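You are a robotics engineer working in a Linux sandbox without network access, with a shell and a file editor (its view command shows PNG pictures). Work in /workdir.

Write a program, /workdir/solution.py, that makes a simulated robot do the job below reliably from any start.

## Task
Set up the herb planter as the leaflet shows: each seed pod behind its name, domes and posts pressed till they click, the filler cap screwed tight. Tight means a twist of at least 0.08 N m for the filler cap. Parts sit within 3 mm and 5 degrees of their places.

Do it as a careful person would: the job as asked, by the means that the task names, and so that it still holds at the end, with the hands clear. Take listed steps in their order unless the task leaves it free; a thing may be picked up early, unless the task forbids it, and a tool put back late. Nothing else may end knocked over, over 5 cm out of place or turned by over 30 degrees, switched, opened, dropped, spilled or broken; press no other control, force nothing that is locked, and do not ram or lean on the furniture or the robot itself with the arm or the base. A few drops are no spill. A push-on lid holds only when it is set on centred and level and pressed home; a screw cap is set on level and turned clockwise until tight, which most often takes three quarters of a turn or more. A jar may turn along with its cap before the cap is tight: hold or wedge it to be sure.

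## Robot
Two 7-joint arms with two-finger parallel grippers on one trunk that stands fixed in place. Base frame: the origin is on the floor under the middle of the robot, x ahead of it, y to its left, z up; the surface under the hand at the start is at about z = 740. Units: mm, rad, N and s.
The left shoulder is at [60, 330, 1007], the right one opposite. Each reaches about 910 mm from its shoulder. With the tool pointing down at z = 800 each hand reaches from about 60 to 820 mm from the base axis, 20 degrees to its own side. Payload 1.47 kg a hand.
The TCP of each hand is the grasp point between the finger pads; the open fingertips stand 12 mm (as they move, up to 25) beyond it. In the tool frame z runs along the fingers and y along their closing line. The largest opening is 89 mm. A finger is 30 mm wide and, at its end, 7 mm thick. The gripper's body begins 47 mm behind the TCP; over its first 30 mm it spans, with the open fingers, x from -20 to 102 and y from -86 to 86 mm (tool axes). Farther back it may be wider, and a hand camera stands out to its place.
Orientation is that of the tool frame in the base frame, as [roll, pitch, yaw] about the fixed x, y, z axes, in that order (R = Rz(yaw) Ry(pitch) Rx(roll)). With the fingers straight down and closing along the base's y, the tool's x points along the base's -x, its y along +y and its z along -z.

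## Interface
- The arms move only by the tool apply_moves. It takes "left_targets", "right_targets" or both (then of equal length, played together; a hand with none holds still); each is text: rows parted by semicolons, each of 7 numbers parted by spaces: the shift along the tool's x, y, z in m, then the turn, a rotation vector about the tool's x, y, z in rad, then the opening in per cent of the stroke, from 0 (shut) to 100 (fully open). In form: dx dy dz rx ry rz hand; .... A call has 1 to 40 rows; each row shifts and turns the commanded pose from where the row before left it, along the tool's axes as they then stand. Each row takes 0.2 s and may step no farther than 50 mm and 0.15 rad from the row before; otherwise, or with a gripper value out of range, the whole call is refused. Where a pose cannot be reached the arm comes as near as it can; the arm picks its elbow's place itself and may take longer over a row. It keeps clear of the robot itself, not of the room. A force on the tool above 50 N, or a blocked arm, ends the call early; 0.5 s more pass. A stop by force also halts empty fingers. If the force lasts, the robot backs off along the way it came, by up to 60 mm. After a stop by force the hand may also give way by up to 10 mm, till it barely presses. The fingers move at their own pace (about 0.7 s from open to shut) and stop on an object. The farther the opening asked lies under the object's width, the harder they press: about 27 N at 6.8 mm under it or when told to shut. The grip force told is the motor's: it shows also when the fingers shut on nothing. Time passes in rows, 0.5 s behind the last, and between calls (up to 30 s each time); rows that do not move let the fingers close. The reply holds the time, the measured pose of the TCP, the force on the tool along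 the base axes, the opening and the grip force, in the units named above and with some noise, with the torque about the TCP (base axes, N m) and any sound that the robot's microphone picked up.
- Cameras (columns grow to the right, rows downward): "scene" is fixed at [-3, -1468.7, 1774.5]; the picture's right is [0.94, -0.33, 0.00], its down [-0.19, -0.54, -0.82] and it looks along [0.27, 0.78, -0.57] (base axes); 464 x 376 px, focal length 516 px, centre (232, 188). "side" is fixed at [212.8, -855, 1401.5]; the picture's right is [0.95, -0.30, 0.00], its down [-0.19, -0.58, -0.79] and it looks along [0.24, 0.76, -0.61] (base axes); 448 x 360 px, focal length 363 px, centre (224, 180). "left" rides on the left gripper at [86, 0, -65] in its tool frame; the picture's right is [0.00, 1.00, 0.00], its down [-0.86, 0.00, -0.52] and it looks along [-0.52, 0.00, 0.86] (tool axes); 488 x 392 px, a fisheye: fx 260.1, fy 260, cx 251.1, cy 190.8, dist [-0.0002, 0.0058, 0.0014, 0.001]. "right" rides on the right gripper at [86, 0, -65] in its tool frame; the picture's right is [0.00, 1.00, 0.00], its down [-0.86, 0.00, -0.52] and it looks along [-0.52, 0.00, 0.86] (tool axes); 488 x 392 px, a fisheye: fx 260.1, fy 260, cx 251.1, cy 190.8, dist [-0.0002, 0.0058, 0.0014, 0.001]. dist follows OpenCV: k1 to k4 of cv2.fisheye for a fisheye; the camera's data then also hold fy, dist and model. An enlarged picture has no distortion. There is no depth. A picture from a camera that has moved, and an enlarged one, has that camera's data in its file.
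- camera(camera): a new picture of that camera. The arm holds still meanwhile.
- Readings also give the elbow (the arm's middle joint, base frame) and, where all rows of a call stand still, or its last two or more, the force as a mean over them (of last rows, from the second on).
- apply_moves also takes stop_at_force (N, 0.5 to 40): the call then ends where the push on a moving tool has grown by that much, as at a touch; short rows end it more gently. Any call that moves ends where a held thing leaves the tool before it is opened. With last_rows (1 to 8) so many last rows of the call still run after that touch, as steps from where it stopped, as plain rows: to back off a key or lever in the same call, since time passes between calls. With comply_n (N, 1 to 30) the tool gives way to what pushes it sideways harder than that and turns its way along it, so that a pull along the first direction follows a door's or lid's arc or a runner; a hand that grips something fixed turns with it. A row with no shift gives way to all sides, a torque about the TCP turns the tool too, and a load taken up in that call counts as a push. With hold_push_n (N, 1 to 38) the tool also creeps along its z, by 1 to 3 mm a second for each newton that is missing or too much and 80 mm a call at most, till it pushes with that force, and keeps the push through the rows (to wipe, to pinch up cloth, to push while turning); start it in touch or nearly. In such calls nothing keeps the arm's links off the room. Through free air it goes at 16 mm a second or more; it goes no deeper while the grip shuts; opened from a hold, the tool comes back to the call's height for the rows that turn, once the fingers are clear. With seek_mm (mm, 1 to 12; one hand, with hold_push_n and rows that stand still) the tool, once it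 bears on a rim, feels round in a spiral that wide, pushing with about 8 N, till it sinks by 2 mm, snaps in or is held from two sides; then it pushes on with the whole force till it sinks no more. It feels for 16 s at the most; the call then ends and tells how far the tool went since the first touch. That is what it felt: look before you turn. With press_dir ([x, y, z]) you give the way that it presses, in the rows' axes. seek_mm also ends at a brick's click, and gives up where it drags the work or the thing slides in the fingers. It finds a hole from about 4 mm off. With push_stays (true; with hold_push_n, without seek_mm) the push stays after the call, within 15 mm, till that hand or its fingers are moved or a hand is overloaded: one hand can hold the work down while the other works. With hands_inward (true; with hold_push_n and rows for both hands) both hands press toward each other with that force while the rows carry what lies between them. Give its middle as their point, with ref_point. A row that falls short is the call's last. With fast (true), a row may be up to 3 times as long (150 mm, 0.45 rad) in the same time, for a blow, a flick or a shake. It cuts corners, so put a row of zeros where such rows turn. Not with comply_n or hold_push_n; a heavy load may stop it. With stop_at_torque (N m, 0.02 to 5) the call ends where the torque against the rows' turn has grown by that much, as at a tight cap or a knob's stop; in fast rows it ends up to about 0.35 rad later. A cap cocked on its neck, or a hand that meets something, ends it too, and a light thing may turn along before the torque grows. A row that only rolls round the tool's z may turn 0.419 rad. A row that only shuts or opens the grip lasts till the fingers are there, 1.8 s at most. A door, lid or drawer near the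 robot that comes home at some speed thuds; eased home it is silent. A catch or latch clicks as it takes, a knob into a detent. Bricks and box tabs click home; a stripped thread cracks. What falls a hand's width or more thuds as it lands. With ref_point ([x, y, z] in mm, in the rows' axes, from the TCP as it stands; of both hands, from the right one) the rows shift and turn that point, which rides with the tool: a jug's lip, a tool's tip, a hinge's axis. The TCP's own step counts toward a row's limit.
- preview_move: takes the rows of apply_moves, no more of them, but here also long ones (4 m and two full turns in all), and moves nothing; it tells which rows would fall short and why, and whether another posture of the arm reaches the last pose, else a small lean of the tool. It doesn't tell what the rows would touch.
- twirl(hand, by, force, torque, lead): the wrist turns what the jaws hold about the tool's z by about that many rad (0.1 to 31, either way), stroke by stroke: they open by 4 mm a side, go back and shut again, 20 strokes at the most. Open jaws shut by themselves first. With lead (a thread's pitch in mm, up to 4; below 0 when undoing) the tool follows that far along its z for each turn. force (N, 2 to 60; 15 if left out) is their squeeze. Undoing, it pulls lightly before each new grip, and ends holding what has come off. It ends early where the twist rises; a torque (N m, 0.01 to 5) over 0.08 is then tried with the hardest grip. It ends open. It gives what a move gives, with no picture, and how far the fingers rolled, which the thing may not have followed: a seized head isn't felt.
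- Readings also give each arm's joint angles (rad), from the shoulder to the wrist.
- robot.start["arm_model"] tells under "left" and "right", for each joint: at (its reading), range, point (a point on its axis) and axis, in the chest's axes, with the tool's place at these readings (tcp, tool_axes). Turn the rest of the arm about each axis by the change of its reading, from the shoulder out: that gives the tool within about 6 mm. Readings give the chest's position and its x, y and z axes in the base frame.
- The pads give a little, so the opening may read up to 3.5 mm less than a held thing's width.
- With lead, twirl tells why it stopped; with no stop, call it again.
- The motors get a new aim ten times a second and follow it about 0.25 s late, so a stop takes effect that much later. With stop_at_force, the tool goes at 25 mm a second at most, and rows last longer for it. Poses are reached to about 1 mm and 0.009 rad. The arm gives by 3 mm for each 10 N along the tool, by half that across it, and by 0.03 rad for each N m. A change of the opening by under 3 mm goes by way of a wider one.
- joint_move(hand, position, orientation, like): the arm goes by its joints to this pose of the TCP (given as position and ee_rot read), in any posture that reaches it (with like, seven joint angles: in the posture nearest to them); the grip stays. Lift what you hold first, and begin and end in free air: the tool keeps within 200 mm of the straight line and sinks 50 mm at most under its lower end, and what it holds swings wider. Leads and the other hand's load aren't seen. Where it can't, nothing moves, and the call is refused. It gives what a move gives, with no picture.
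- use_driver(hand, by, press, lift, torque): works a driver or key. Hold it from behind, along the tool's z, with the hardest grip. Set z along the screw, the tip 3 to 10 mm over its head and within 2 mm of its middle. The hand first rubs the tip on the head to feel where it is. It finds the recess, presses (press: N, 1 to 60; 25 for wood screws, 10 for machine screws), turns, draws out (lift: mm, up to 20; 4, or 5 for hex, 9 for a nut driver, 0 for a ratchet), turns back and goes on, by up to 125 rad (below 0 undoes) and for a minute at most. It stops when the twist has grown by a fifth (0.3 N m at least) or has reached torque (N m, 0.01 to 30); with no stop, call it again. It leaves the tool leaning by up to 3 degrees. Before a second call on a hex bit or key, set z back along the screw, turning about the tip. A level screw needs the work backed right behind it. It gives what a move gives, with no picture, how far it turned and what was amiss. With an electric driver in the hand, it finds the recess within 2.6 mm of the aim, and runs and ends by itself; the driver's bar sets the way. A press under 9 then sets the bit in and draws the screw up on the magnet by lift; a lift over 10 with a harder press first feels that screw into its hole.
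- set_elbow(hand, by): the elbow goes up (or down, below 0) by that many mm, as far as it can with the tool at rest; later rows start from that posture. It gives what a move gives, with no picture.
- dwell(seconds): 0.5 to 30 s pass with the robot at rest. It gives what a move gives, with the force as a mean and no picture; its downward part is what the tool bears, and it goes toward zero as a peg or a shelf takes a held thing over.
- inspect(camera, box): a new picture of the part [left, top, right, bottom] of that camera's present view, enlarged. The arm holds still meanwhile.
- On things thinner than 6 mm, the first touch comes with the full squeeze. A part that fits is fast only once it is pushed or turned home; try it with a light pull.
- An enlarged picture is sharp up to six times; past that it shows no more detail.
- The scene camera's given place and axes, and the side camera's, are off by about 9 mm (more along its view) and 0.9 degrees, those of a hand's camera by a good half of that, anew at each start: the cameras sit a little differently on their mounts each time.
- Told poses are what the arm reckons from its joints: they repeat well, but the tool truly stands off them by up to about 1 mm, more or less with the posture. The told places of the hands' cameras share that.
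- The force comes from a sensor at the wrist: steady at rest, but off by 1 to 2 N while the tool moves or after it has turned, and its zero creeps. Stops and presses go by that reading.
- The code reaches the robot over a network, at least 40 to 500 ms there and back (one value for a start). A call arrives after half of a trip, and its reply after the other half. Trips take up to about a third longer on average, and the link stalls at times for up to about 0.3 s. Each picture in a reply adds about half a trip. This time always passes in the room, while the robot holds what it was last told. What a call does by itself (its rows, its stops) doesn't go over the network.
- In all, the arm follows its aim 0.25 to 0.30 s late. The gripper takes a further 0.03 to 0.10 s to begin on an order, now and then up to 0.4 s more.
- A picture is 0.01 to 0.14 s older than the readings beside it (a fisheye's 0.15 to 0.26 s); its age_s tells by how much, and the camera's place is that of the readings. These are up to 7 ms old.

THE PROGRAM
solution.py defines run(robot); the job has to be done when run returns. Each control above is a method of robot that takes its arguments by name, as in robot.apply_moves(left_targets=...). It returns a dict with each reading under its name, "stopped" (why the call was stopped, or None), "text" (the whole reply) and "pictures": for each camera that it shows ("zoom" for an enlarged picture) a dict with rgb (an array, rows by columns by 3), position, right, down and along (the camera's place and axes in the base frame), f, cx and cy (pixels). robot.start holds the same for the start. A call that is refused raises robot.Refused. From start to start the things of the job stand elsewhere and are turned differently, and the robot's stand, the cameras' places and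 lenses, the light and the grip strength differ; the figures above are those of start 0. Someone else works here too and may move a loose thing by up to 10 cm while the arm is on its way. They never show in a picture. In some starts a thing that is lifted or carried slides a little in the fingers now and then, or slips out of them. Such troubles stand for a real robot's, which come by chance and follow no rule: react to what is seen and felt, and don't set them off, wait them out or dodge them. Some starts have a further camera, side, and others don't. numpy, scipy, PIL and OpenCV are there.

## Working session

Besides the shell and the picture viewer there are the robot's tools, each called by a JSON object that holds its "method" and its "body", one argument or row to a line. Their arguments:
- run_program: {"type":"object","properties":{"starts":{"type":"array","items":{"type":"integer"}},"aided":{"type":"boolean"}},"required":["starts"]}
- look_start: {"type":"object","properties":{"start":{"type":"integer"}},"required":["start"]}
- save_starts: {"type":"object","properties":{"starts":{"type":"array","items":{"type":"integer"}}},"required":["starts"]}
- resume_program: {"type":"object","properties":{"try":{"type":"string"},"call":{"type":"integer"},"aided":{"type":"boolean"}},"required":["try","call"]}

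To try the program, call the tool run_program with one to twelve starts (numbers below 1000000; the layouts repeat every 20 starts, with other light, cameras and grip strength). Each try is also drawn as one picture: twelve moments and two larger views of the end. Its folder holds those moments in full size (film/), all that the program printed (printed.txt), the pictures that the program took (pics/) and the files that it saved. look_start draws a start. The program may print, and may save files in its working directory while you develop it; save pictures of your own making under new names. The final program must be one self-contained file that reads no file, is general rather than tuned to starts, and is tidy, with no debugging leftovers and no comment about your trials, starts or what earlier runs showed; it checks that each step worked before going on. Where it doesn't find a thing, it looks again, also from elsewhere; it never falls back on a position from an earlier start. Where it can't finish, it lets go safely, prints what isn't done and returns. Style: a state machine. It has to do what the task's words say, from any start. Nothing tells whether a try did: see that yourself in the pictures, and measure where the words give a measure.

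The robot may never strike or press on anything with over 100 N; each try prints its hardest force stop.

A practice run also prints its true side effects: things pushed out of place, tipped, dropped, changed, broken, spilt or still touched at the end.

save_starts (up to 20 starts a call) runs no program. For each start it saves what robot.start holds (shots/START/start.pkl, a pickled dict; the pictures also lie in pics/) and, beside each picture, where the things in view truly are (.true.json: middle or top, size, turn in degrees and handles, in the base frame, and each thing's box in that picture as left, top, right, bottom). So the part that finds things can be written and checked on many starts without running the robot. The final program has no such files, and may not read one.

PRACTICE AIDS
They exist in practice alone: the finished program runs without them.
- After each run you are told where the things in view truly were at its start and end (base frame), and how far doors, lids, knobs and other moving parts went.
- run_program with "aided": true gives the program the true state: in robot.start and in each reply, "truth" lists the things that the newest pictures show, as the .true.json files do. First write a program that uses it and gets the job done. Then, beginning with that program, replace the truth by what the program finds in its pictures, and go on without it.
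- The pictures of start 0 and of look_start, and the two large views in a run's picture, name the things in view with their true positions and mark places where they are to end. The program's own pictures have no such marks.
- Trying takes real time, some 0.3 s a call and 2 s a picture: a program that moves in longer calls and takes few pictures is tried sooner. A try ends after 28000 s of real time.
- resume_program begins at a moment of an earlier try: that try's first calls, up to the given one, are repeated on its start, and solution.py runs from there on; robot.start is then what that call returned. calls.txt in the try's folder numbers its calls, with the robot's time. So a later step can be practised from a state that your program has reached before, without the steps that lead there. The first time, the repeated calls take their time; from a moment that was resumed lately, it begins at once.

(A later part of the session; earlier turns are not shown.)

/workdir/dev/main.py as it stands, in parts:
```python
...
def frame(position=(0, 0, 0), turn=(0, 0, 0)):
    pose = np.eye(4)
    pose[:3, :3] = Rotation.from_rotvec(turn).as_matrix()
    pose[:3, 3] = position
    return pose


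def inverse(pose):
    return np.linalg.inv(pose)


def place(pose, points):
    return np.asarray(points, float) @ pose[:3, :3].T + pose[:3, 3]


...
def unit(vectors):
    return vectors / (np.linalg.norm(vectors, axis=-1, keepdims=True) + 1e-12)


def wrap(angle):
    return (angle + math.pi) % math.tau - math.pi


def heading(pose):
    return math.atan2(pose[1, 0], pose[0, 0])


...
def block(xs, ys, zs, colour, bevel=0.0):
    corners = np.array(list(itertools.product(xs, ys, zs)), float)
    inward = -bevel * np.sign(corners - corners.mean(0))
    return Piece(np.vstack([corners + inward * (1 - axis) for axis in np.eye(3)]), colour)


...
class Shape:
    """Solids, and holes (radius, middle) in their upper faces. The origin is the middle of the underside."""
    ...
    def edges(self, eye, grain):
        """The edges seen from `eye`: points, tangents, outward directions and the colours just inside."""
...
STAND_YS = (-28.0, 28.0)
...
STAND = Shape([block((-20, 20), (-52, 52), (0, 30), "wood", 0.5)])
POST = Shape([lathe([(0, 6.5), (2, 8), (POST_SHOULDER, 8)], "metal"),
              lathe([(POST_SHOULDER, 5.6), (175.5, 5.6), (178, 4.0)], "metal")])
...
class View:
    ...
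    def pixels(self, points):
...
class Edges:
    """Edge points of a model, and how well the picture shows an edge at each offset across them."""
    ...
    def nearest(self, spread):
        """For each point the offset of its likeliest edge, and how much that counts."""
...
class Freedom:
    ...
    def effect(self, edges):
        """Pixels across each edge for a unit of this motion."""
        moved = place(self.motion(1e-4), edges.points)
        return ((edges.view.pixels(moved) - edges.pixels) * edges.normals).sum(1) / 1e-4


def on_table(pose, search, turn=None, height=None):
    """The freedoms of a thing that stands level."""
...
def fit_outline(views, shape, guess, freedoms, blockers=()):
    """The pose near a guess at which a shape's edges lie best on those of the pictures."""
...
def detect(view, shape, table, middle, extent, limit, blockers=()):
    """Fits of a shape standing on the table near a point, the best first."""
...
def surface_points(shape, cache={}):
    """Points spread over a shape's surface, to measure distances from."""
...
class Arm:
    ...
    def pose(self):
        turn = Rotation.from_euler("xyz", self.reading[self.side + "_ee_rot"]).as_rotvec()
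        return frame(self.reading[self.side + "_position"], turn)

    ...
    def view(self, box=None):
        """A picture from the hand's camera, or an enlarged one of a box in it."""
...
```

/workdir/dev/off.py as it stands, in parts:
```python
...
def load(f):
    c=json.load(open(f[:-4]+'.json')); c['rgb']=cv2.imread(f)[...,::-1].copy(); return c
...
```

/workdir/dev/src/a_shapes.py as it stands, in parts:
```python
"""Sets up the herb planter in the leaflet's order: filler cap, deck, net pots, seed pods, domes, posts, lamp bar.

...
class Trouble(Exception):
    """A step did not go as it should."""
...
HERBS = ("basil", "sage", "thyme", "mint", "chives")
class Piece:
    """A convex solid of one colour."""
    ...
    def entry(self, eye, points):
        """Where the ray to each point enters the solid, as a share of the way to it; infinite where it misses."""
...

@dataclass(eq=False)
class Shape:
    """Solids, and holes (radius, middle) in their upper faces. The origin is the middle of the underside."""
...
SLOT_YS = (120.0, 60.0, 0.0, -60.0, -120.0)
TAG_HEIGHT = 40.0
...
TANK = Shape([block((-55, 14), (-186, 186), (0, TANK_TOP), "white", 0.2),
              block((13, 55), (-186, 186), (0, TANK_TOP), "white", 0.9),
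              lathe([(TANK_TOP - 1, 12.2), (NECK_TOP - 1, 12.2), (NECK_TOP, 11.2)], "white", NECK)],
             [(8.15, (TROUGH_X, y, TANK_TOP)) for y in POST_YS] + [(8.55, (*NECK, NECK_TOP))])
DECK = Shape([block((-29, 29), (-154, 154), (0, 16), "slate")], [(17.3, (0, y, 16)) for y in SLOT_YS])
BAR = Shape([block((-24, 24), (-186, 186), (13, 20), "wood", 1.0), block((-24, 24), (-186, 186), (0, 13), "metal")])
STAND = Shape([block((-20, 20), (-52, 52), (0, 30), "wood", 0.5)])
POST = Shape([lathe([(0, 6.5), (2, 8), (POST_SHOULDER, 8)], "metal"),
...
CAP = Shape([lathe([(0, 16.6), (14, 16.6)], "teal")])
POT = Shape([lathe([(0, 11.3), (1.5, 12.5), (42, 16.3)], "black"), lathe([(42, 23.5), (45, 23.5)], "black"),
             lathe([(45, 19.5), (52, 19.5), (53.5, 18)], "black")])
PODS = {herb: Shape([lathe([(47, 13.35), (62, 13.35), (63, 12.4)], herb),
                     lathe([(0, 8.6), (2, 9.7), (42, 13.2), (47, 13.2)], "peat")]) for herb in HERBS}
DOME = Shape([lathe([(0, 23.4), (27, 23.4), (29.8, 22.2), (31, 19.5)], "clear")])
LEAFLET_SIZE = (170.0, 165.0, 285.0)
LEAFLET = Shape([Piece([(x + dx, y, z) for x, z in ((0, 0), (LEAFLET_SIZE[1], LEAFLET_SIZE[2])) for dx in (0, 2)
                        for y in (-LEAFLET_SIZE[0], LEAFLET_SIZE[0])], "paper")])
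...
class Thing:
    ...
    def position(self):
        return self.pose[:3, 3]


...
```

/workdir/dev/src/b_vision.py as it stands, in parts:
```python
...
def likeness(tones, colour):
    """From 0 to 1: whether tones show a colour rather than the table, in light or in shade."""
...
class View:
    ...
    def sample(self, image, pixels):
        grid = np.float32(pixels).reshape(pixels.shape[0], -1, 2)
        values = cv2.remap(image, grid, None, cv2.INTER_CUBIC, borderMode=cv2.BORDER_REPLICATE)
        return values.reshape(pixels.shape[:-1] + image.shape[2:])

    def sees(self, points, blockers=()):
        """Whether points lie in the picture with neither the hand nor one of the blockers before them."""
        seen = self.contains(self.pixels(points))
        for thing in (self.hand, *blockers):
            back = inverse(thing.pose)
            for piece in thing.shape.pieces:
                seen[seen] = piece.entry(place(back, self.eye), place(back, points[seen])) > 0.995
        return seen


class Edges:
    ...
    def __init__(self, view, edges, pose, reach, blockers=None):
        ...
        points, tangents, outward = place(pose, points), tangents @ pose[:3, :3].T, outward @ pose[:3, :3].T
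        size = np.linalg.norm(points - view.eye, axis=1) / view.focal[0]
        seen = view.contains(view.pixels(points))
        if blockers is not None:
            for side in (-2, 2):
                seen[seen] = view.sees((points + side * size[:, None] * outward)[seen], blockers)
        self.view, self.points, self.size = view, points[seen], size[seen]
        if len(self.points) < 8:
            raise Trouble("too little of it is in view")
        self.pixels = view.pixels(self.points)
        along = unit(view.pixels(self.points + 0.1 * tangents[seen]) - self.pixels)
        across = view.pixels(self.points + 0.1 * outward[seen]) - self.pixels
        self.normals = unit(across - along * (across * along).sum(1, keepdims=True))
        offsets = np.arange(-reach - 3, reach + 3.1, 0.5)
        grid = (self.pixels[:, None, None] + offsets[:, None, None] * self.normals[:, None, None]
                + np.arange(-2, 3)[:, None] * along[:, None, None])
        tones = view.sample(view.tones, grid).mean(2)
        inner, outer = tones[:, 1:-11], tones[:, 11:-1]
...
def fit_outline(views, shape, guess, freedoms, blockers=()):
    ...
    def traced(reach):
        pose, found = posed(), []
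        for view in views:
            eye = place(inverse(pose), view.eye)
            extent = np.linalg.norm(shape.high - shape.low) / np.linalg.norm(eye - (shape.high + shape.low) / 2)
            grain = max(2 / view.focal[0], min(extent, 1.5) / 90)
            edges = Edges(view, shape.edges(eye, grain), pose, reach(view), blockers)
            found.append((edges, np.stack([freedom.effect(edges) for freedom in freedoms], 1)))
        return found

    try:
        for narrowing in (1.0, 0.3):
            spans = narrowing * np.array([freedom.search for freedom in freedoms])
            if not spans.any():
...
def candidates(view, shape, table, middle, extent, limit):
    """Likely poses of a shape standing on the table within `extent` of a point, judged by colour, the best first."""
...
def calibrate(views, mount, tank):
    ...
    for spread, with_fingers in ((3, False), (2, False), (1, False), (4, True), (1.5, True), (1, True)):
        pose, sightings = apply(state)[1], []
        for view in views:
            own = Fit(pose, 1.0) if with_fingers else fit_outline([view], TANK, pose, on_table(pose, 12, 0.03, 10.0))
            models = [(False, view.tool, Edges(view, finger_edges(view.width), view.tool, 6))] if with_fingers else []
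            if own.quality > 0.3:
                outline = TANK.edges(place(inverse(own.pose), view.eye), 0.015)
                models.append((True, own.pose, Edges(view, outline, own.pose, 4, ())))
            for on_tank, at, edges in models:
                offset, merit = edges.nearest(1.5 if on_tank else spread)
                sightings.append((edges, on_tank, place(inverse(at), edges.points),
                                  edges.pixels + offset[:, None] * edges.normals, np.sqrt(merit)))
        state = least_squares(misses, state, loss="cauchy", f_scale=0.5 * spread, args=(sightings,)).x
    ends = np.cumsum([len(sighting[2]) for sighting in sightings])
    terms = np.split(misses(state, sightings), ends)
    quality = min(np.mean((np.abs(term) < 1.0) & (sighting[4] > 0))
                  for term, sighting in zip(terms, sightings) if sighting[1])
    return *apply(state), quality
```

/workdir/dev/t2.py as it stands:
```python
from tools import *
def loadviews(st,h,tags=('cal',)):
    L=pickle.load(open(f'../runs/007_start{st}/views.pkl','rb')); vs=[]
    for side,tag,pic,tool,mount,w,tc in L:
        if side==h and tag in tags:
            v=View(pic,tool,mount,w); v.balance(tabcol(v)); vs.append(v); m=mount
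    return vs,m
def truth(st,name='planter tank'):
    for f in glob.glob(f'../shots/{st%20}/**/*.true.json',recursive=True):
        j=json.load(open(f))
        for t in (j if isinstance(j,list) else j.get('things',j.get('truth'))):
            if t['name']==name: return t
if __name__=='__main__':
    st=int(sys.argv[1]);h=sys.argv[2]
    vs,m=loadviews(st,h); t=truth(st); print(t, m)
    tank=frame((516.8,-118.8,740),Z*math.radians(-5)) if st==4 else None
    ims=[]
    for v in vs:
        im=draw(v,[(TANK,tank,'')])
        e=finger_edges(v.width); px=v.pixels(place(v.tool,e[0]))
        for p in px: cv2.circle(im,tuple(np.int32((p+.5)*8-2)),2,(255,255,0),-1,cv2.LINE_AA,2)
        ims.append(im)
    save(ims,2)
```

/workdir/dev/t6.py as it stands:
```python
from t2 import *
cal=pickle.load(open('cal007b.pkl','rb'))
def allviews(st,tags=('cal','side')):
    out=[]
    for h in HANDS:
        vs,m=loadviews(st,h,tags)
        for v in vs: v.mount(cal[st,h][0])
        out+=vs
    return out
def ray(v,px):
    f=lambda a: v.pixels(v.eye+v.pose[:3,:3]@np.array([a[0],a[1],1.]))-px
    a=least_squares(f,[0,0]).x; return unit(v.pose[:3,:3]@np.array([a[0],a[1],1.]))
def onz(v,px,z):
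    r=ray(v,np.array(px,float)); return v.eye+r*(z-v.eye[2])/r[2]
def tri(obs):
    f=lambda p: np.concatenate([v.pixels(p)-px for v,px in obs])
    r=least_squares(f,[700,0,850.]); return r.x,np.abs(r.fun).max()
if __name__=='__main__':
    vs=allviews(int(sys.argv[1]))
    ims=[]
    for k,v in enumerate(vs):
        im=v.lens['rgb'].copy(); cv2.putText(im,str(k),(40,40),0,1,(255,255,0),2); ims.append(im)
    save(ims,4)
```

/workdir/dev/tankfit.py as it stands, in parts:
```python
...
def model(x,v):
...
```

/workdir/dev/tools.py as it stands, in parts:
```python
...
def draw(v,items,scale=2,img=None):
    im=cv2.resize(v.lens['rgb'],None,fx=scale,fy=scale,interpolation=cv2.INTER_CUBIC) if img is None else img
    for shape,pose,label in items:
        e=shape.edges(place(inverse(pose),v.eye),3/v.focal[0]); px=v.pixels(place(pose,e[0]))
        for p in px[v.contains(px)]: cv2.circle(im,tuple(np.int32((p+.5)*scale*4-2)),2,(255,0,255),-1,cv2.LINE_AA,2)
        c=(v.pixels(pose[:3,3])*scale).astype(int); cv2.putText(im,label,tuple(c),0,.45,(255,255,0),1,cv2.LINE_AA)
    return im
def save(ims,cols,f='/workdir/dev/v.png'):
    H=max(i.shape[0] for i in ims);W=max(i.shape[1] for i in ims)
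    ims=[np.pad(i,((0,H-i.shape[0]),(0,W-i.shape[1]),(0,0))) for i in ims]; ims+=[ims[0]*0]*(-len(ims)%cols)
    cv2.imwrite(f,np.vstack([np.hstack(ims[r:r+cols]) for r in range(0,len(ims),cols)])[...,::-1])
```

View /workdir/dev/v.png

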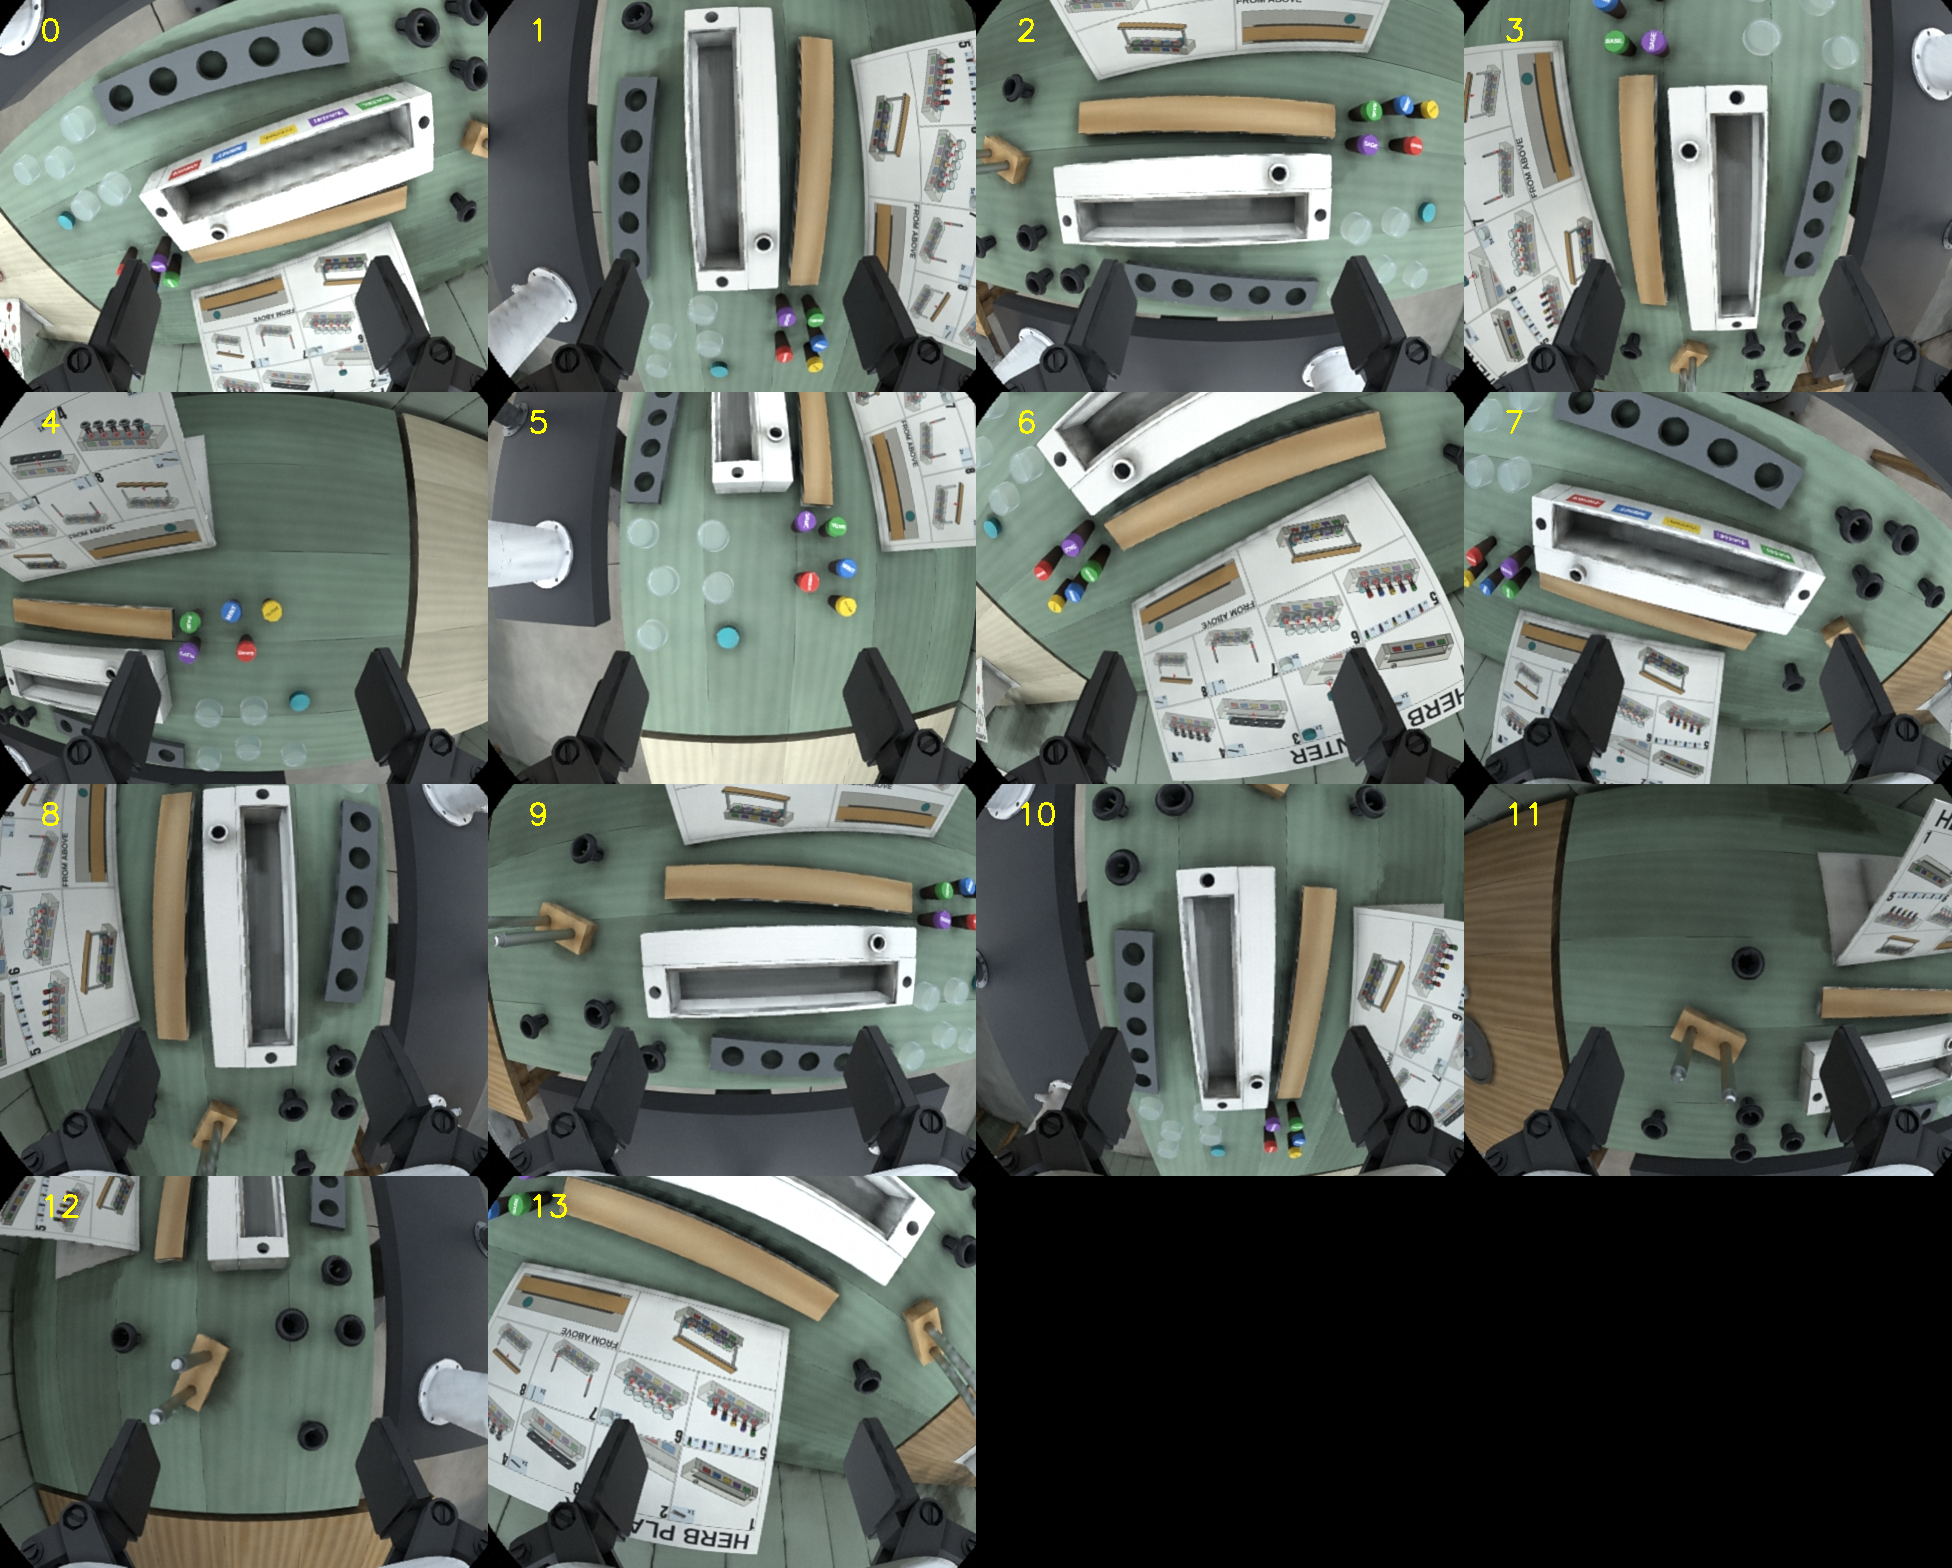

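```bash
cd /workdir/dev; cat > t7.py <<'EOF'
from t6 import *
vs=allviews(9)
A,e=tri([(vs[13],(36,86)),(vs[6],(157,211)),(vs[4],(215,154))]);print(A,e)
B,e=tri([(vs[13],(301,152)),(vs[6],(396,83))]);print(B,e)
C,e=tri([(vs[13],(269,377)),(vs[11],(473,15))]);print(C,e)
D=onz(vs[11],(353,69),740);print(D)
u=unit(B-A);n=np.cross(u,Z);print(np.linalg.norm(B-A),math.degrees(math.atan2(n[1],n[0])),(C-B)@n,(C-B)@u,C[2]-740,(D-B)@n,(D-B)@u)
def fitdims(make,p0,items,its=4,reach=3):
    """items: list of (views,pose,turn?) ; make(p)->Shape"""
    p=np.array(p0,float); poses=[it[1] for it in items]
    def cost(p):
        sh=make(p); r=[]
        for k,(V,_,turn) in enumerate(items):
            f=fit_outline(V,sh,poses[k],on_table(poses[k],0,0. if turn else None))
            r.append(f)
        return r
    return cost
# stand: measure with per-edge offsets
S=max(detect(vs[12],STAND,740,(520,270),150,3),key=lambda f:f.quality);print(S.quality,S.pose[:3,3],math.degrees(heading(S.pose)))
V=[vs[k] for k in (8,9,11,12,13)]
best=[]
for a in (18,20,22):
  for b in (46,48,50,52):
    for h in (26,30,34,38):
        sh=Shape([block((-a,a),(-b,b),(0,h),'wood',.3)]); f=fit_outline(V,sh,S.pose,on_table(S.pose,3,.03)); best.append((round(f.quality,3),a,b,h))
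print(sorted(best)[::-1][:8])
EOF
python t7.py
```

```text
[ 661.46 -333.34  742.26] 0.7072390069997709
[586.49  61.2  794.14] 1.2374354984001457
[ 757.47  100.55 1006.37] 1.2095561503395516
[799.77 105.01 740.  ]
404.9413449608921 10.759824672782045 173.87414602847173 33.863948124342514 266.3725432128773 215.92136946892052 -3.7405037653875413
0.6476158202133403 [498.21 286.68 740.  ] 153.27174725977298
[(np.float64(0.629), 22, 52, 38), (np.float64(0.624), 22, 48, 38), (np.float64(0.617), 22, 50, 38), (np.float64(0.568), 22, 50, 34), (np.float64(0.561), 22, 52, 34), (np.float64(0.561), 22, 46, 38), (np.float64(0.533), 22, 52, 30), (np.float64(0.52), 22, 46, 34)]
```

```bash
cd /workdir/dev; cat > t7.py <<'EOF'
from t6 import *
def fitdims(make,p0,items,its=5,reach=3,grain=2,verbose=True,sig=3.):
    """items: [views,pose,freedom maker]; make(p)->Shape. Gauss-Newton on dims with numeric edge offsets."""
    p=np.array(p0,float)
    def offs(sh,V,pose):
        out=[]
        for v in V:
            try: e=Edges(v,sh.edges(place(inverse(pose),v.eye),grain/v.focal[0]),pose,reach,())
            except Trouble: continue
            out.append((e,*e.nearest(2.)))
        return out
    for it in range(its):
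        sh=make(p); A=[];b=[];W=[];qs=[]
        shs=[make(p+.05*np.eye(len(p))[k]) for k in range(len(p))]
        H=np.eye(len(p))/sig**2; g=(np.array(p0)-p)/sig**2
        for item in items:
            V,pose,fr=item; f=fit_outline(V,sh,pose,fr(pose)); item[1]=pose=f.pose; qs.append(f.quality)
            J=[];r=[];w=[]
            for e,o,m in offs(sh,V,pose):
                cols=[]
                for s2 in shs:
                    E=s2.edges(place(inverse(pose),e.view.eye),.5/e.view.focal[0]); P=place(pose,E[0]); px=e.view.pixels(P)
                    tn=unit(e.view.pixels(P+.1*E[1]@pose[:3,:3].T)-px)
                    k=np.linalg.norm(e.points[:,None]-P[None],axis=2).argmin(1); n=np.stack([-tn[k,1],tn[k,0]],1); n*=np.sign((n*e.normals).sum(1))[:,None]
                    d=((px[k]-e.pixels)*n).sum(1)/.05; d[np.abs(d)>3/e.size]=0; cols.append(d)
                cols+=[q.effect(e) for q in fr(pose)]
                J.append(np.stack(cols,1)); r.append(o); w.append(m/(1+(o/1.5)**2))
            J=np.vstack(J);r=np.hstack(r);w=np.hstack(w); N=J.T*w@J+1e-6*np.eye(J.shape[1]); y=J.T*w@r; n=len(p)
            K=N[:n,n:]@np.linalg.inv(N[n:,n:]); H+=N[:n,:n]-K@N[n:,:n]; g+=y[:n]-K@y[n:]
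        p+=np.linalg.solve(H,g)
        if verbose: print(p,'q %.2f'%np.mean(qs))
    print('sd',np.sqrt(np.diag(np.linalg.inv(H))))
    return p
if __name__=='__main__':
    vs=allviews(9)
    A=onz(vs[13],(36,86),741);B=onz(vs[13],(301,152),741);print(A,B,onz(vs[6],(396,83),741))
    C,e=tri([(vs[13],(269,377)),(vs[11],(473,15))]);D=onz(vs[11],(353,69),740)
    u=unit(B-A);n=np.cross(u,Z);print(np.linalg.norm(B-A),math.degrees(math.atan2(n[1],n[0])),(C-B)@n,(C-B)@u,C[2]-740,(D-B)@n,(D-B)@u)
    mk=lambda p:Shape([block((-p[0],p[0]),(-p[1],p[1]),(0,p[2]),'wood',.3)])
    S=max(detect(vs[12],STAND,740,(520,270),150,3),key=lambda f:f.quality)
    items=[[[vs[k] for k in (8,9,11,12,13)],S.pose,lambda q:on_table(q,2,.02)]]
    p=fitdims(mk,(22,50,38),items); sh=mk(p); SP=items[0][1]
    P=[(POST,SP@frame((0,y,4)),'') for y in STAND_YS]
    ims=[]
    for k in (8,9,11,12):
        im=draw(vs[k],[(sh,SP,'')]+P,4); c=np.int32(vs[k].pixels(place(SP,(0,0,90)))*4); im=np.pad(im,((400,400),(400,400),(0,0))); ims.append(im[c[1]+130:c[1]+670,c[0]+100:c[0]+700])
    save(ims,2)
EOF
python t7.py
```

```text
[ 661.41 -334.41  741.  ] [609.87  84.2  741.  ] [613.59  87.17 741.  ]
421.7781319542456 7.019013808345225 148.4852872272562 -1.8153362513415885 266.3725432128773 191.02049419139834 -2.5516553046182446
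[23.07 50.92 34.84] q 0.62
[23.25 51.34 34.07] q 0.80
[23.33 51.51 33.55] q 0.79
[23.35 51.55 33.44] q 0.80
[23.38 51.61 33.3 ] q 0.79
sd [0.13 0.21 0.43]
```

View /workdir/dev/v.png

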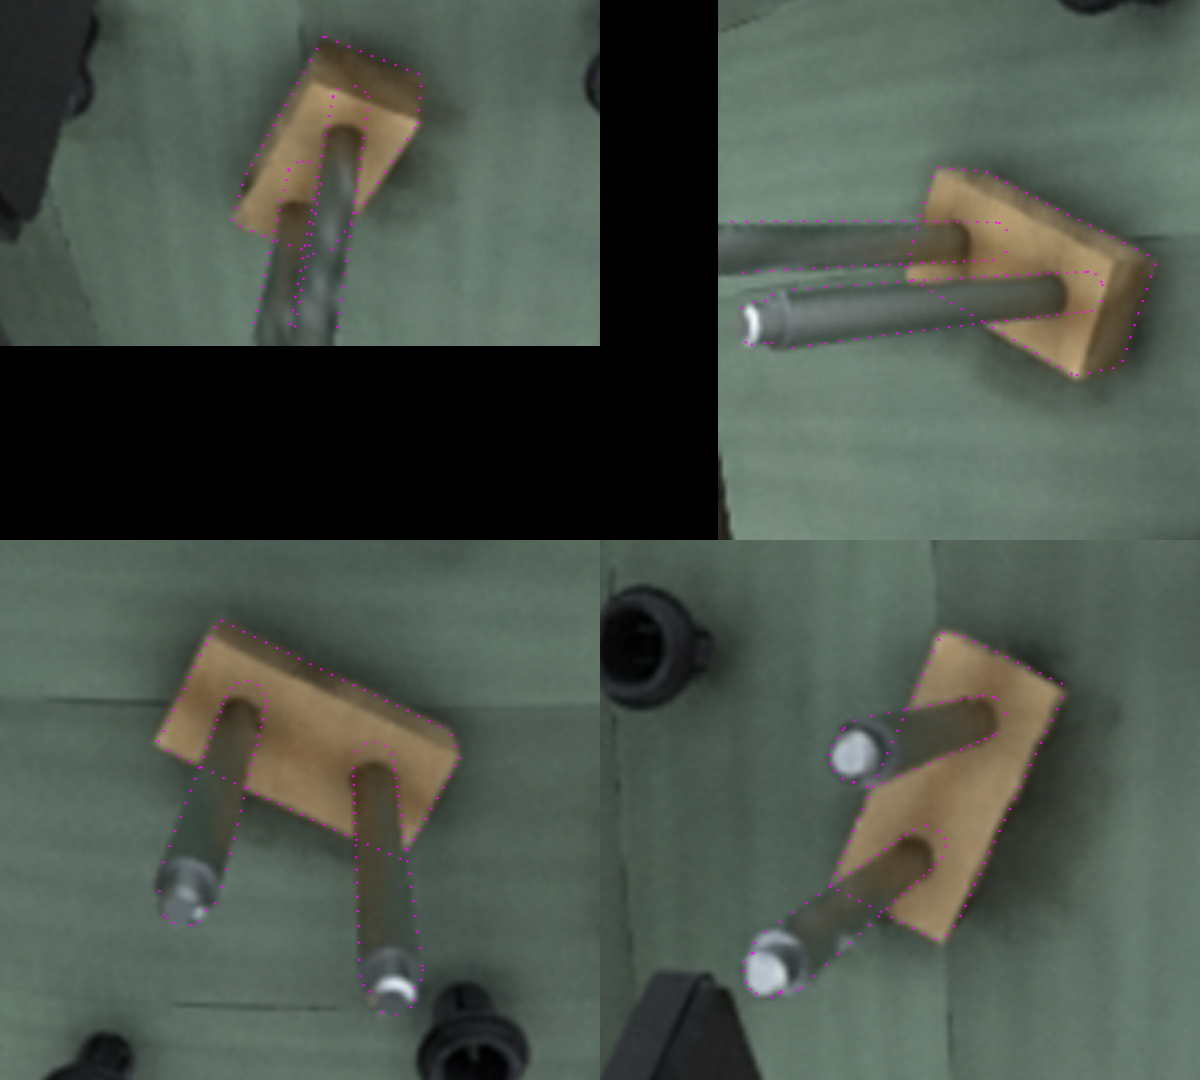

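```bash
cd /workdir/dev; cat > t8.py <<'EOF'
from t2 import *
def alltruth(st):
    out={}
    for f in glob.glob(f'../shots/{st%20}/**/*.true.json',recursive=True):
        j=json.load(open(f))
        for t in (j if isinstance(j,list) else j.get('things',j.get('truth'))): out[t['name'],tuple(t['centre'])]=t
    return list(out.values())
if __name__=='__main__':
  for st in range(20):
    T=alltruth(st); g=lambda n:[t for t in T if t['name']==n][0]
    P=lambda t: frame((*t['centre'][:2],740),Z*wrap(2*math.radians(t['yaw']+90))/2)
    tk=P(g('planter tank')); r=[]
    for n,hw in (('lamp bar',24),('planting deck',29)):
        q=inverse(tk)@P(g(n)); r.append('%s gap %.0f dy %.0f yaw %.0f'%(n,abs(q[0,3])-55-hw,q[1,3],math.degrees(heading(q))))
    print(st,r,len(T))
EOF
python t8.py; python - <<'EOF'
import pickle
L=pickle.load(open('/workdir/runs/007_start4/log.pkl','rb'))
print(L[1][2]['text']); print(L[1][2].keys()); print(L[3][0],L[3][2]['text'])
EOF
cat /workdir/runs/007_start4/calls.txt | head -5 | cut -c1-200
```

```text
0 ['lamp bar gap 58 dy -31 yaw -3', 'planting deck gap 57 dy -22 yaw -8'] 16
1 ['lamp bar gap 48 dy -34 yaw 6', 'planting deck gap 43 dy -30 yaw 2'] 16
2 ['lamp bar gap 29 dy -14 yaw -4', 'planting deck gap 50 dy -43 yaw -0'] 16
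3 ['lamp bar gap 65 dy 19 yaw 5', 'planting deck gap 31 dy -34 yaw 5'] 16
4 ['lamp bar gap 41 dy 24 yaw 6', 'planting deck gap 47 dy 30 yaw 9'] 16
5 ['lamp bar gap 76 dy -17 yaw -6', 'planting deck gap 41 dy -24 yaw -0'] 16
6 ['lamp bar gap 77 dy -11 yaw -5', 'planting deck gap 40 dy -15 yaw -8'] 16
7 ['lamp bar gap 41 dy 8 yaw 5', 'planting deck gap 41 dy -32 yaw -3'] 16
8 ['lamp bar gap 44 dy -62 yaw -11', 'planting deck gap 66 dy 53 yaw -9'] 16
9 ['lamp bar gap 33 dy -24 yaw -4', 'planting deck gap 68 dy -39 yaw -8'] 16
10 ['lamp bar gap 32 dy 38 yaw -2', 'planting deck gap 35 dy 21 yaw -5'] 16
11 ['lamp bar gap 59 dy -41 yaw -2', 'planting deck gap 52 dy -44 yaw -9'] 16
12 ['lamp bar gap 80 dy -73 yaw 1', 'planting deck gap 52 dy -17 yaw 5'] 16
13 ['lamp bar gap 53 dy 10 yaw 4', 'planting deck gap 41 dy -26 yaw 2'] 16
14 ['lamp bar gap 48 dy -15 yaw -5', 'planting deck gap 34 dy -1 yaw -6'] 16
15 ['lamp bar gap 44 dy -85 yaw -4', 'planting deck gap 67 dy -74 yaw -3'] 16
16 ['lamp bar gap 47 dy 21 yaw -4', 'planting deck gap 51 dy -13 yaw -1'] 16
17 ['lamp bar gap 36 dy -61 yaw -3', 'planting deck gap 89 dy -30 yaw -7'] 16
18 ['lamp bar gap 50 dy -5 yaw -3', 'planting deck gap 35 dy -8 yaw -4'] 16
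19 ['lamp bar gap 66 dy -0 yaw -2', 'planting deck gap 74 dy -42 yaw 5'] 16
time: 4.4
left_position: [329.4, 599.7, 1080.6]
left_ee_rot: [-3.14, 0.0, -0.941]
left_ft_force: [-0.7, 0.1, 0.0]
left_mean force: [-0.66, 0.31, -0.01]
left_wrist_torque: [0.0, -0.11, 0.08]
left_gripper_width: 88.8
left_grasp_force: 0.0
left_joint angles: [-0.065, -0.41, -0.578, 2.044, -0.22, 1.449, -1.518]
left_elbow: [-18.1, 354.0, 1293.2]
right_position: [362.0, -149.2, 1103.9]
right_ee_rot: [3.14, 0.001, 3.14]
right_ft_force: [-0.2, -0.1, 0.2]
right_mean force: [-0.07, -0.07, 0.17]
right_wrist_torque: [0.0, -0.02, 0.0]
right_gripper_width: 88.8
right_grasp_force: 0.1
right_joint angles: [1.0, -0.454, -0.347, 2.054, -0.15, 1.517, -2.447]
right_elbow: [29.9, -410.0, 1292.1]
left joints allow a turn about the tool's z of: [2.443, -4.887]
chest position: [-0.2, 0.1, 1006.9]
chest axes: [[1.0, 0.0, 0.0], [0.0, 1.0, 0.0], [0.0, 0.0, 1.0]]
dict_keys(['stopped', 'text', 'time', 'left_position', 'left_ee_rot', 'left_ft_force', 'left_mean force', 'left_wrist_torque', 'left_gripper_width', 'left_grasp_force', 'left_joint angles', 'left_elbow', 'right_position', 'right_ee_rot', 'right_ft_force', 'right_mean force', 'right_wrist_torque', 'right_gripper_width', 'right_grasp_force', 'right_joint angles', 'right_elbow', "left joints allow a turn about the tool's z of", 'chest position', 'chest axes', 'pictures'])
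camera taken
1 4.4 s apply_moves
2 6.3 s apply_moves
3 6.7 s camera
4 10.4 s apply_moves
5 10.8 s camera
```

```bash
cd /workdir/dev; python - <<'EOF'
p='src/a_shapes.py'; s=open(p).read()
s=s.replace('STAND = Shape([block((-20, 20), (-52, 52), (0, 30), "wood", 0.5)])','STAND = Shape([block((-23.4, 23.4), (-51.6, 51.6), (0, 33.3), "wood", 0.3)])')
i=s.index('LEAFLET_SIZE ='); j=s.index('@dataclass(eq=False)\nclass Thing')
s=s[:i]+'''LEAFLET = Shape([Piece([(x + dx, y, z) for x, z in ((0, 1), (146, 266)) for dx in (0, 2) for y in (-210, 210)], "paper")])


'''+s[j:]
open(p,'w').write(s)
p='src/b_vision.py'; s=open(p).read()
s=s.replace('''            edges = Edges(view, shape.edges(eye, grain), pose, reach(view), blockers)
            found.append((edges, np.stack([freedom.effect(edges) for freedom in freedoms], 1)))
        return found
''','''            edges = Edges(view, shape.edges(eye, grain), pose, reach(view), blockers)
            if len(edges.points) >= 8:
                found.append((edges, np.stack([freedom.effect(edges) for freedom in freedoms], 1)))
        if not found:
            raise Trouble("too little of it is in view")
        return found
''')
s=s.replace('''            raise Trouble("too little of it is in view")
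        self.pixels''','''            return
        self.pixels''')
s=s.replace('''            for on_tank, at, edges in models:
                offset''','''            for on_tank, at, edges in (model for model in models if len(model[2].points) >= 8):
                offset''')
open(p,'w').write(s)
EOF
cat > src/d_scene.py <<'EOF'


# ---------------------------------------------------------------- the table

STOCK = [("deck", DECK, 1), ("lamp bar", BAR, 1), ("leaflet", LEAFLET, 1), ("stand", STAND, 1), ("net pot", POT, 5),
         *((herb + " pod", PODS[herb], 1) for herb in HERBS), ("filler cap", CAP, 1), ("dome", DOME, 5)]
TABLE_MIDDLE, TABLE_REACH = np.array([540.0, -60.0]), 640.0


def is_round(shape):
    return abs(shape.high[0] - shape.high[1]) < 1


def standing(thing, search, height=None):
    """The freedoms of a thing that stands upright."""
    turn = None if is_round(thing.shape) else 0.6 * search / thing.shape.high[1]
    return on_table(thing.pose, search, turn, height)


class Scene:
    """What stands where: the tank, the parts seated in it, and the loose things around it."""

    def __init__(self, tank):
        self.tank = Thing("tank", TANK, tank)
        self.table = tank[2, 3]
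        self.seated, self.loose = [], []

    def things(self, without=None):
        return [thing for thing in (self.tank, *self.seated, *self.loose) if thing is not without]

    def named(self, name):
        return [thing for thing in self.loose if thing.name == name]

    def points(self, without=None):
        return np.vstack([place(thing.pose, surface_points(thing.shape)) for thing in self.things(without)])

    def blockers(self, thing, extra=()):
        """What may hide a thing."""
        return [other for other in (*self.things(thing), *extra) if other is not None and other.shape is not DOME]

    def share_seen(self, view, thing, extra=()):
        points = thing.shape.edges(place(inverse(thing.pose), view.eye), 0.02)[0]
        return view.sees(place(thing.pose, points), self.blockers(thing, extra)).mean() if len(points) else 0.0

    def move(self, thing, pose):
        """Puts a thing at a pose, along with what it carries."""
        riders = self.seated if thing is self.tank else self.named("post") if thing.shape is STAND else []
        for rider in riders:
            rider.pose = pose @ inverse(thing.pose) @ rider.pose
        thing.pose = pose

    def fit(self, views, thing, freedoms, extra=()):
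        return fit_outline(views, thing.shape, thing.pose, freedoms, self.blockers(thing, extra))

    def overlaps(self, thing):
        """Whether a thing would stand inside another one."""
        low = thing.shape.low * 0.6 if thing.shape is not LEAFLET else np.array([0, -150, 0])
        points = place(thing.pose, np.linspace(low * Y, -low * Y, 9))
        for other in self.things(thing):
            local = place(inverse(other.pose), points)[:, :2]
            if ((local > other.shape.low[:2] - 3) & (local < other.shape.high[:2] + 3)).all(1).any():
                return True
        return False

    def search(self, views, name, shape, count):
        """Adds the `count` likeliest things of a shape that the pictures agree on."""
        tried, rated = [], []
        for view in views:
            ahead = view.eye + view.pose[:3, 2] * (view.eye[2] - self.table) / -view.pose[2, 2]
            for guess in candidates(view, shape, self.table, ahead, 380, count + 3):
                thing = Thing(name, shape, guess)
                if self.overlaps(thing) or any(np.linalg.norm(thing.position - spot) < 8 for spot in tried):
                    continue
                first = self.fit([view], thing, standing(thing, 8 if is_round(shape) else 14))
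                if first.quality < 0.35:
                    continue
                thing.pose = first.pose
                witnesses = [other for other in views if self.share_seen(other, thing) > 0.5] or [view]
                joint = self.fit(witnesses, thing, standing(thing, 4))
                thing.pose = joint.pose
                tried += [thing.position, guess[:3, 3]]
                rated.append((joint.quality - 0.2 / len(witnesses), thing))
        for rating, thing in sorted(rated, key=lambda entry: -entry[0]):
            if rating > 0.35 and count and not self.overlaps(thing):
                thing.rating = rating
                self.loose.append(thing)
                count -= 1

    def missing(self):
        """The things that are neither seated nor known to stand on the table: name, shape and how many."""
        names = [thing.name for thing in self.things()]
        return [(name, shape, count - names.count(name)) for name, shape, count in STOCK if names.count(name) < count]

    def read_tags(self, views):
        """The herbs whose names stand on the tank's front, from left to right."""
        votes = np.zeros((len(SLOT_YS), len(HERBS)))
        for view in views:
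            if place(inverse(self.tank.pose), view.eye)[0] < TANK.low[0] - 40:
                for slot, middle in enumerate(SLOT_YS):
                    spots = place(self.tank.pose, [(TANK.low[0], middle + y, TAG_HEIGHT + z)
                                                   for y in range(-20, 21, 2) for z in range(-10, 11, 2)])
                    tones = view.sample(view.tones, view.pixels(spots)[None])[0]
                    votes[slot] += [(likeness(tones, herb) * view.sees(spots)).mean() for herb in HERBS]
        slots, herbs = linear_sum_assignment(-votes)
        if votes[slots, herbs].min() < 0.04:
            raise Trouble("the names on the tank cannot be made out")
        self.votes = votes
        return [HERBS[herb] for herb in herbs]
EOF
cat > t9.py <<'EOF'
from t6 import *
from t8 import alltruth
import time
ims=[]
for st in map(int,sys.argv[1:]):
    vs=allviews(st); sc=Scene(cal[st,'right'][1]); t=time.time()
    for n,sh,c in sc.missing(): sc.search(vs,n,sh,c)
    T=alltruth(st)
    print(st,'%.0fs'%(time.time()-t),sc.missing() and [m[0] for m in sc.missing()],sc.read_tags(vs),np.diag(sc.votes),(sc.votes-np.diag(np.diag(sc.votes))).max())
    print('  ',' '.join('%s %.2f (%.1f)'%(x.name,x.rating,min(np.linalg.norm(x.position[:2]-t['centre'][:2]) for t in T)) for x in sc.loose))
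    for k in (4,13): ims.append(draw(vs[k],[(x.shape,x.pose,x.name) for x in sc.loose],1))
save(ims,4)
EOF
python t9.py 0 4 5 9 14 18
```

```text
Still running in the background as job /tmp/bash_jobs.1000/2418efc53f9e (pid 1867).
```

View /workdir/dev/v.png

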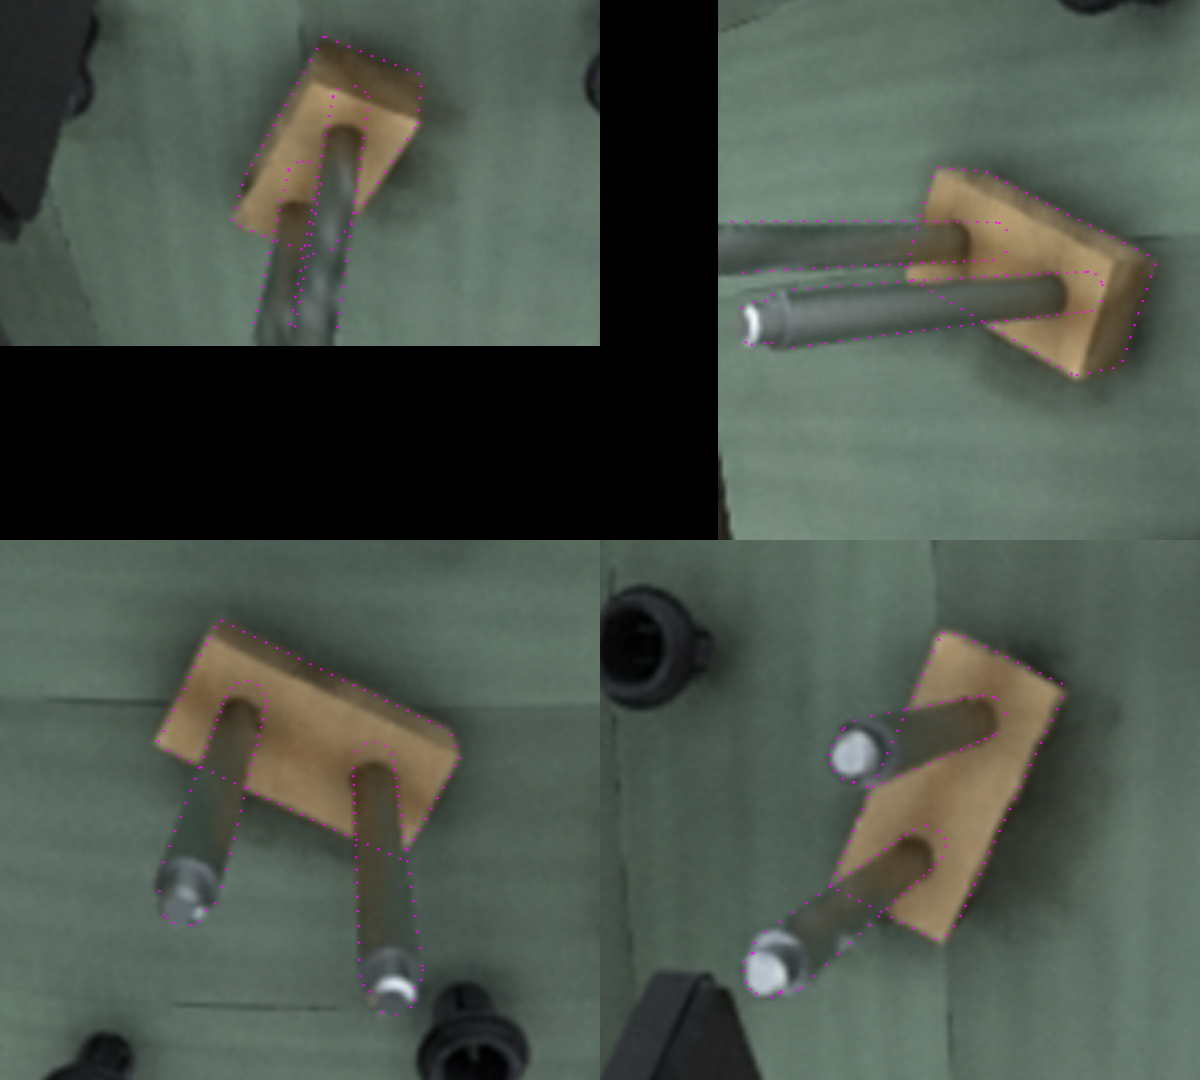

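```bash
cat /tmp/bash_jobs.1000/2418efc53f9e/stdout /tmp/bash_jobs.1000/2418efc53f9e/stderr; kill -- -$(cat /tmp/bash_jobs.1000/2418efc53f9e/pid); cd /workdir/dev; timeout 500 python -m cProfile -s cumtime t9.py 9 2>&1 | head -50 | cut -c1-220
```

```text
9 123s [] ['basil', 'sage', 'thyme', 'mint', 'chives'] [1.14 1.51 1.87 1.3  1.55] 0.004019500338472426
   deck 0.89 (0.1) lamp bar 0.58 (0.6) leaflet 0.68 (101.8) stand 0.79 (126.4) net pot 0.93 (1.0) net pot 0.92 (0.3) net pot 0.91 (0.8) net pot 0.90 (0.3) net pot 0.85 (0.6) basil pod 0.80 (0.6) sage pod 0.81 (0.3) thyme
         49145891 function calls (49129636 primitive calls) in 123.991 seconds

   Ordered by: cumulative time

   ncalls  tottime  percall  cumtime  percall filename:lineno(function)
    518/1    0.007    0.000  123.996  123.996 {built-in method builtins.exec}
        1    0.001    0.001  123.996  123.996 t9.py:1(<module>)
       12    0.032    0.003  122.866   10.239 main.py:842(search)
    13294    4.402    0.000   60.047    0.005 main.py:324(sees)
      315    0.007    0.000   59.644    0.189 main.py:829(fit)
      315    0.681    0.002   59.635    0.189 main.py:416(fit_outline)
      168    1.944    0.012   58.101    0.346 main.py:476(candidates)
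     2051    0.216    0.000   58.071    0.028 main.py:427(traced)
     5901    2.454    0.000   51.226    0.009 main.py:337(__init__)
   345704   11.536    0.000   47.122    0.000 main.py:118(entry)
    13160    0.417    0.000   36.885    0.003 main.py:506(<genexpr>)
    10528   36.237    0.003   36.237    0.003 {filter2D}
   361008    7.022    0.000   20.886    0.000 numeric.py:1556(cross)
   891386    5.071    0.000   14.254    0.000 _linalg.py:2623(norm)
  1672721   12.790    0.000   12.790    0.000 {method 'reduce' of 'numpy.ufunc' objects}
  1083326    3.320    0.000   12.315    0.000 numeric.py:1482(moveaxis)
   412560    2.184    0.000    7.544    0.000 main.py:46(unit)
  2167245    4.763    0.000    7.521    0.000 numeric.py:1420(normalize_axis_tuple)
    51187    2.762    0.000    5.360    0.000 main.py:305(pixels)
     7201    0.531    0.000    5.237    0.001 main.py:158(edges)
     1260    0.011    0.000    4.844    0.004 main.py:818(share_seen)
   700196    4.210    0.000    4.447    0.000 main.py:38(place)
     6067    0.176    0.000    3.010    0.000 main.py:319(sample)
   125631    0.151    0.000    2.813    0.000 main.py:34(inverse)
     6067    2.805    0.000    2.805    0.000 {remap}
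   125920    1.254    0.000    2.647    0.000 _linalg.py:557(inv)
    12249    0.888    0.000    2.623    0.000 main.py:104(outline)
     8047    0.021    0.000    1.954    0.000 {method 'mean' of 'numpy.ndarray' objects}
     8350    0.199    0.000    1.940    0.000 _methods.py:117(_mean)
       71    0.004    0.000    1.814    0.026 __init__.py:1(<module>)
    16764    0.745    0.000    1.586    0.000 main.py:262(unlikeness)
    14095    0.086    0.000    1.570    0.000 main.py:391(effect)
   349740    0.235    0.000    1.520    0.000 {method 'max' of 'numpy.ndarray' objects}
    19235    0.651    0.000    1.463    0.000 main.py:315(contains)
  4334490    0.948    0.000    1.380    0.000 numeric.py:1469(<genexpr>)
   346314    0.200    0.000    1.340    0.000 {method 'min' of 'numpy.ndarray' objects}
   349891    0.162    0.000    1.285    0.000 _methods.py:41(_amax)
   346465    0.133    0.000    1.140    0.000 _methods.py:45(_amin)
8211847/8210531    1.106    0.000    1.107    0.000 {built-in method builtins.len}
    51187    0.760    0.000    1.089    0.000 _polynomial_impl.py:711(polyval)
   345704    0.655    0.000    1.031    0.000 numeric.py:324(full)
      218    0.209    0.001    0.985    0.005 main.py:270(likeness)
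   858649    0.844    0.000    0.844    0.000 {method 'astype' of 'numpy.ndarray' objects}
```

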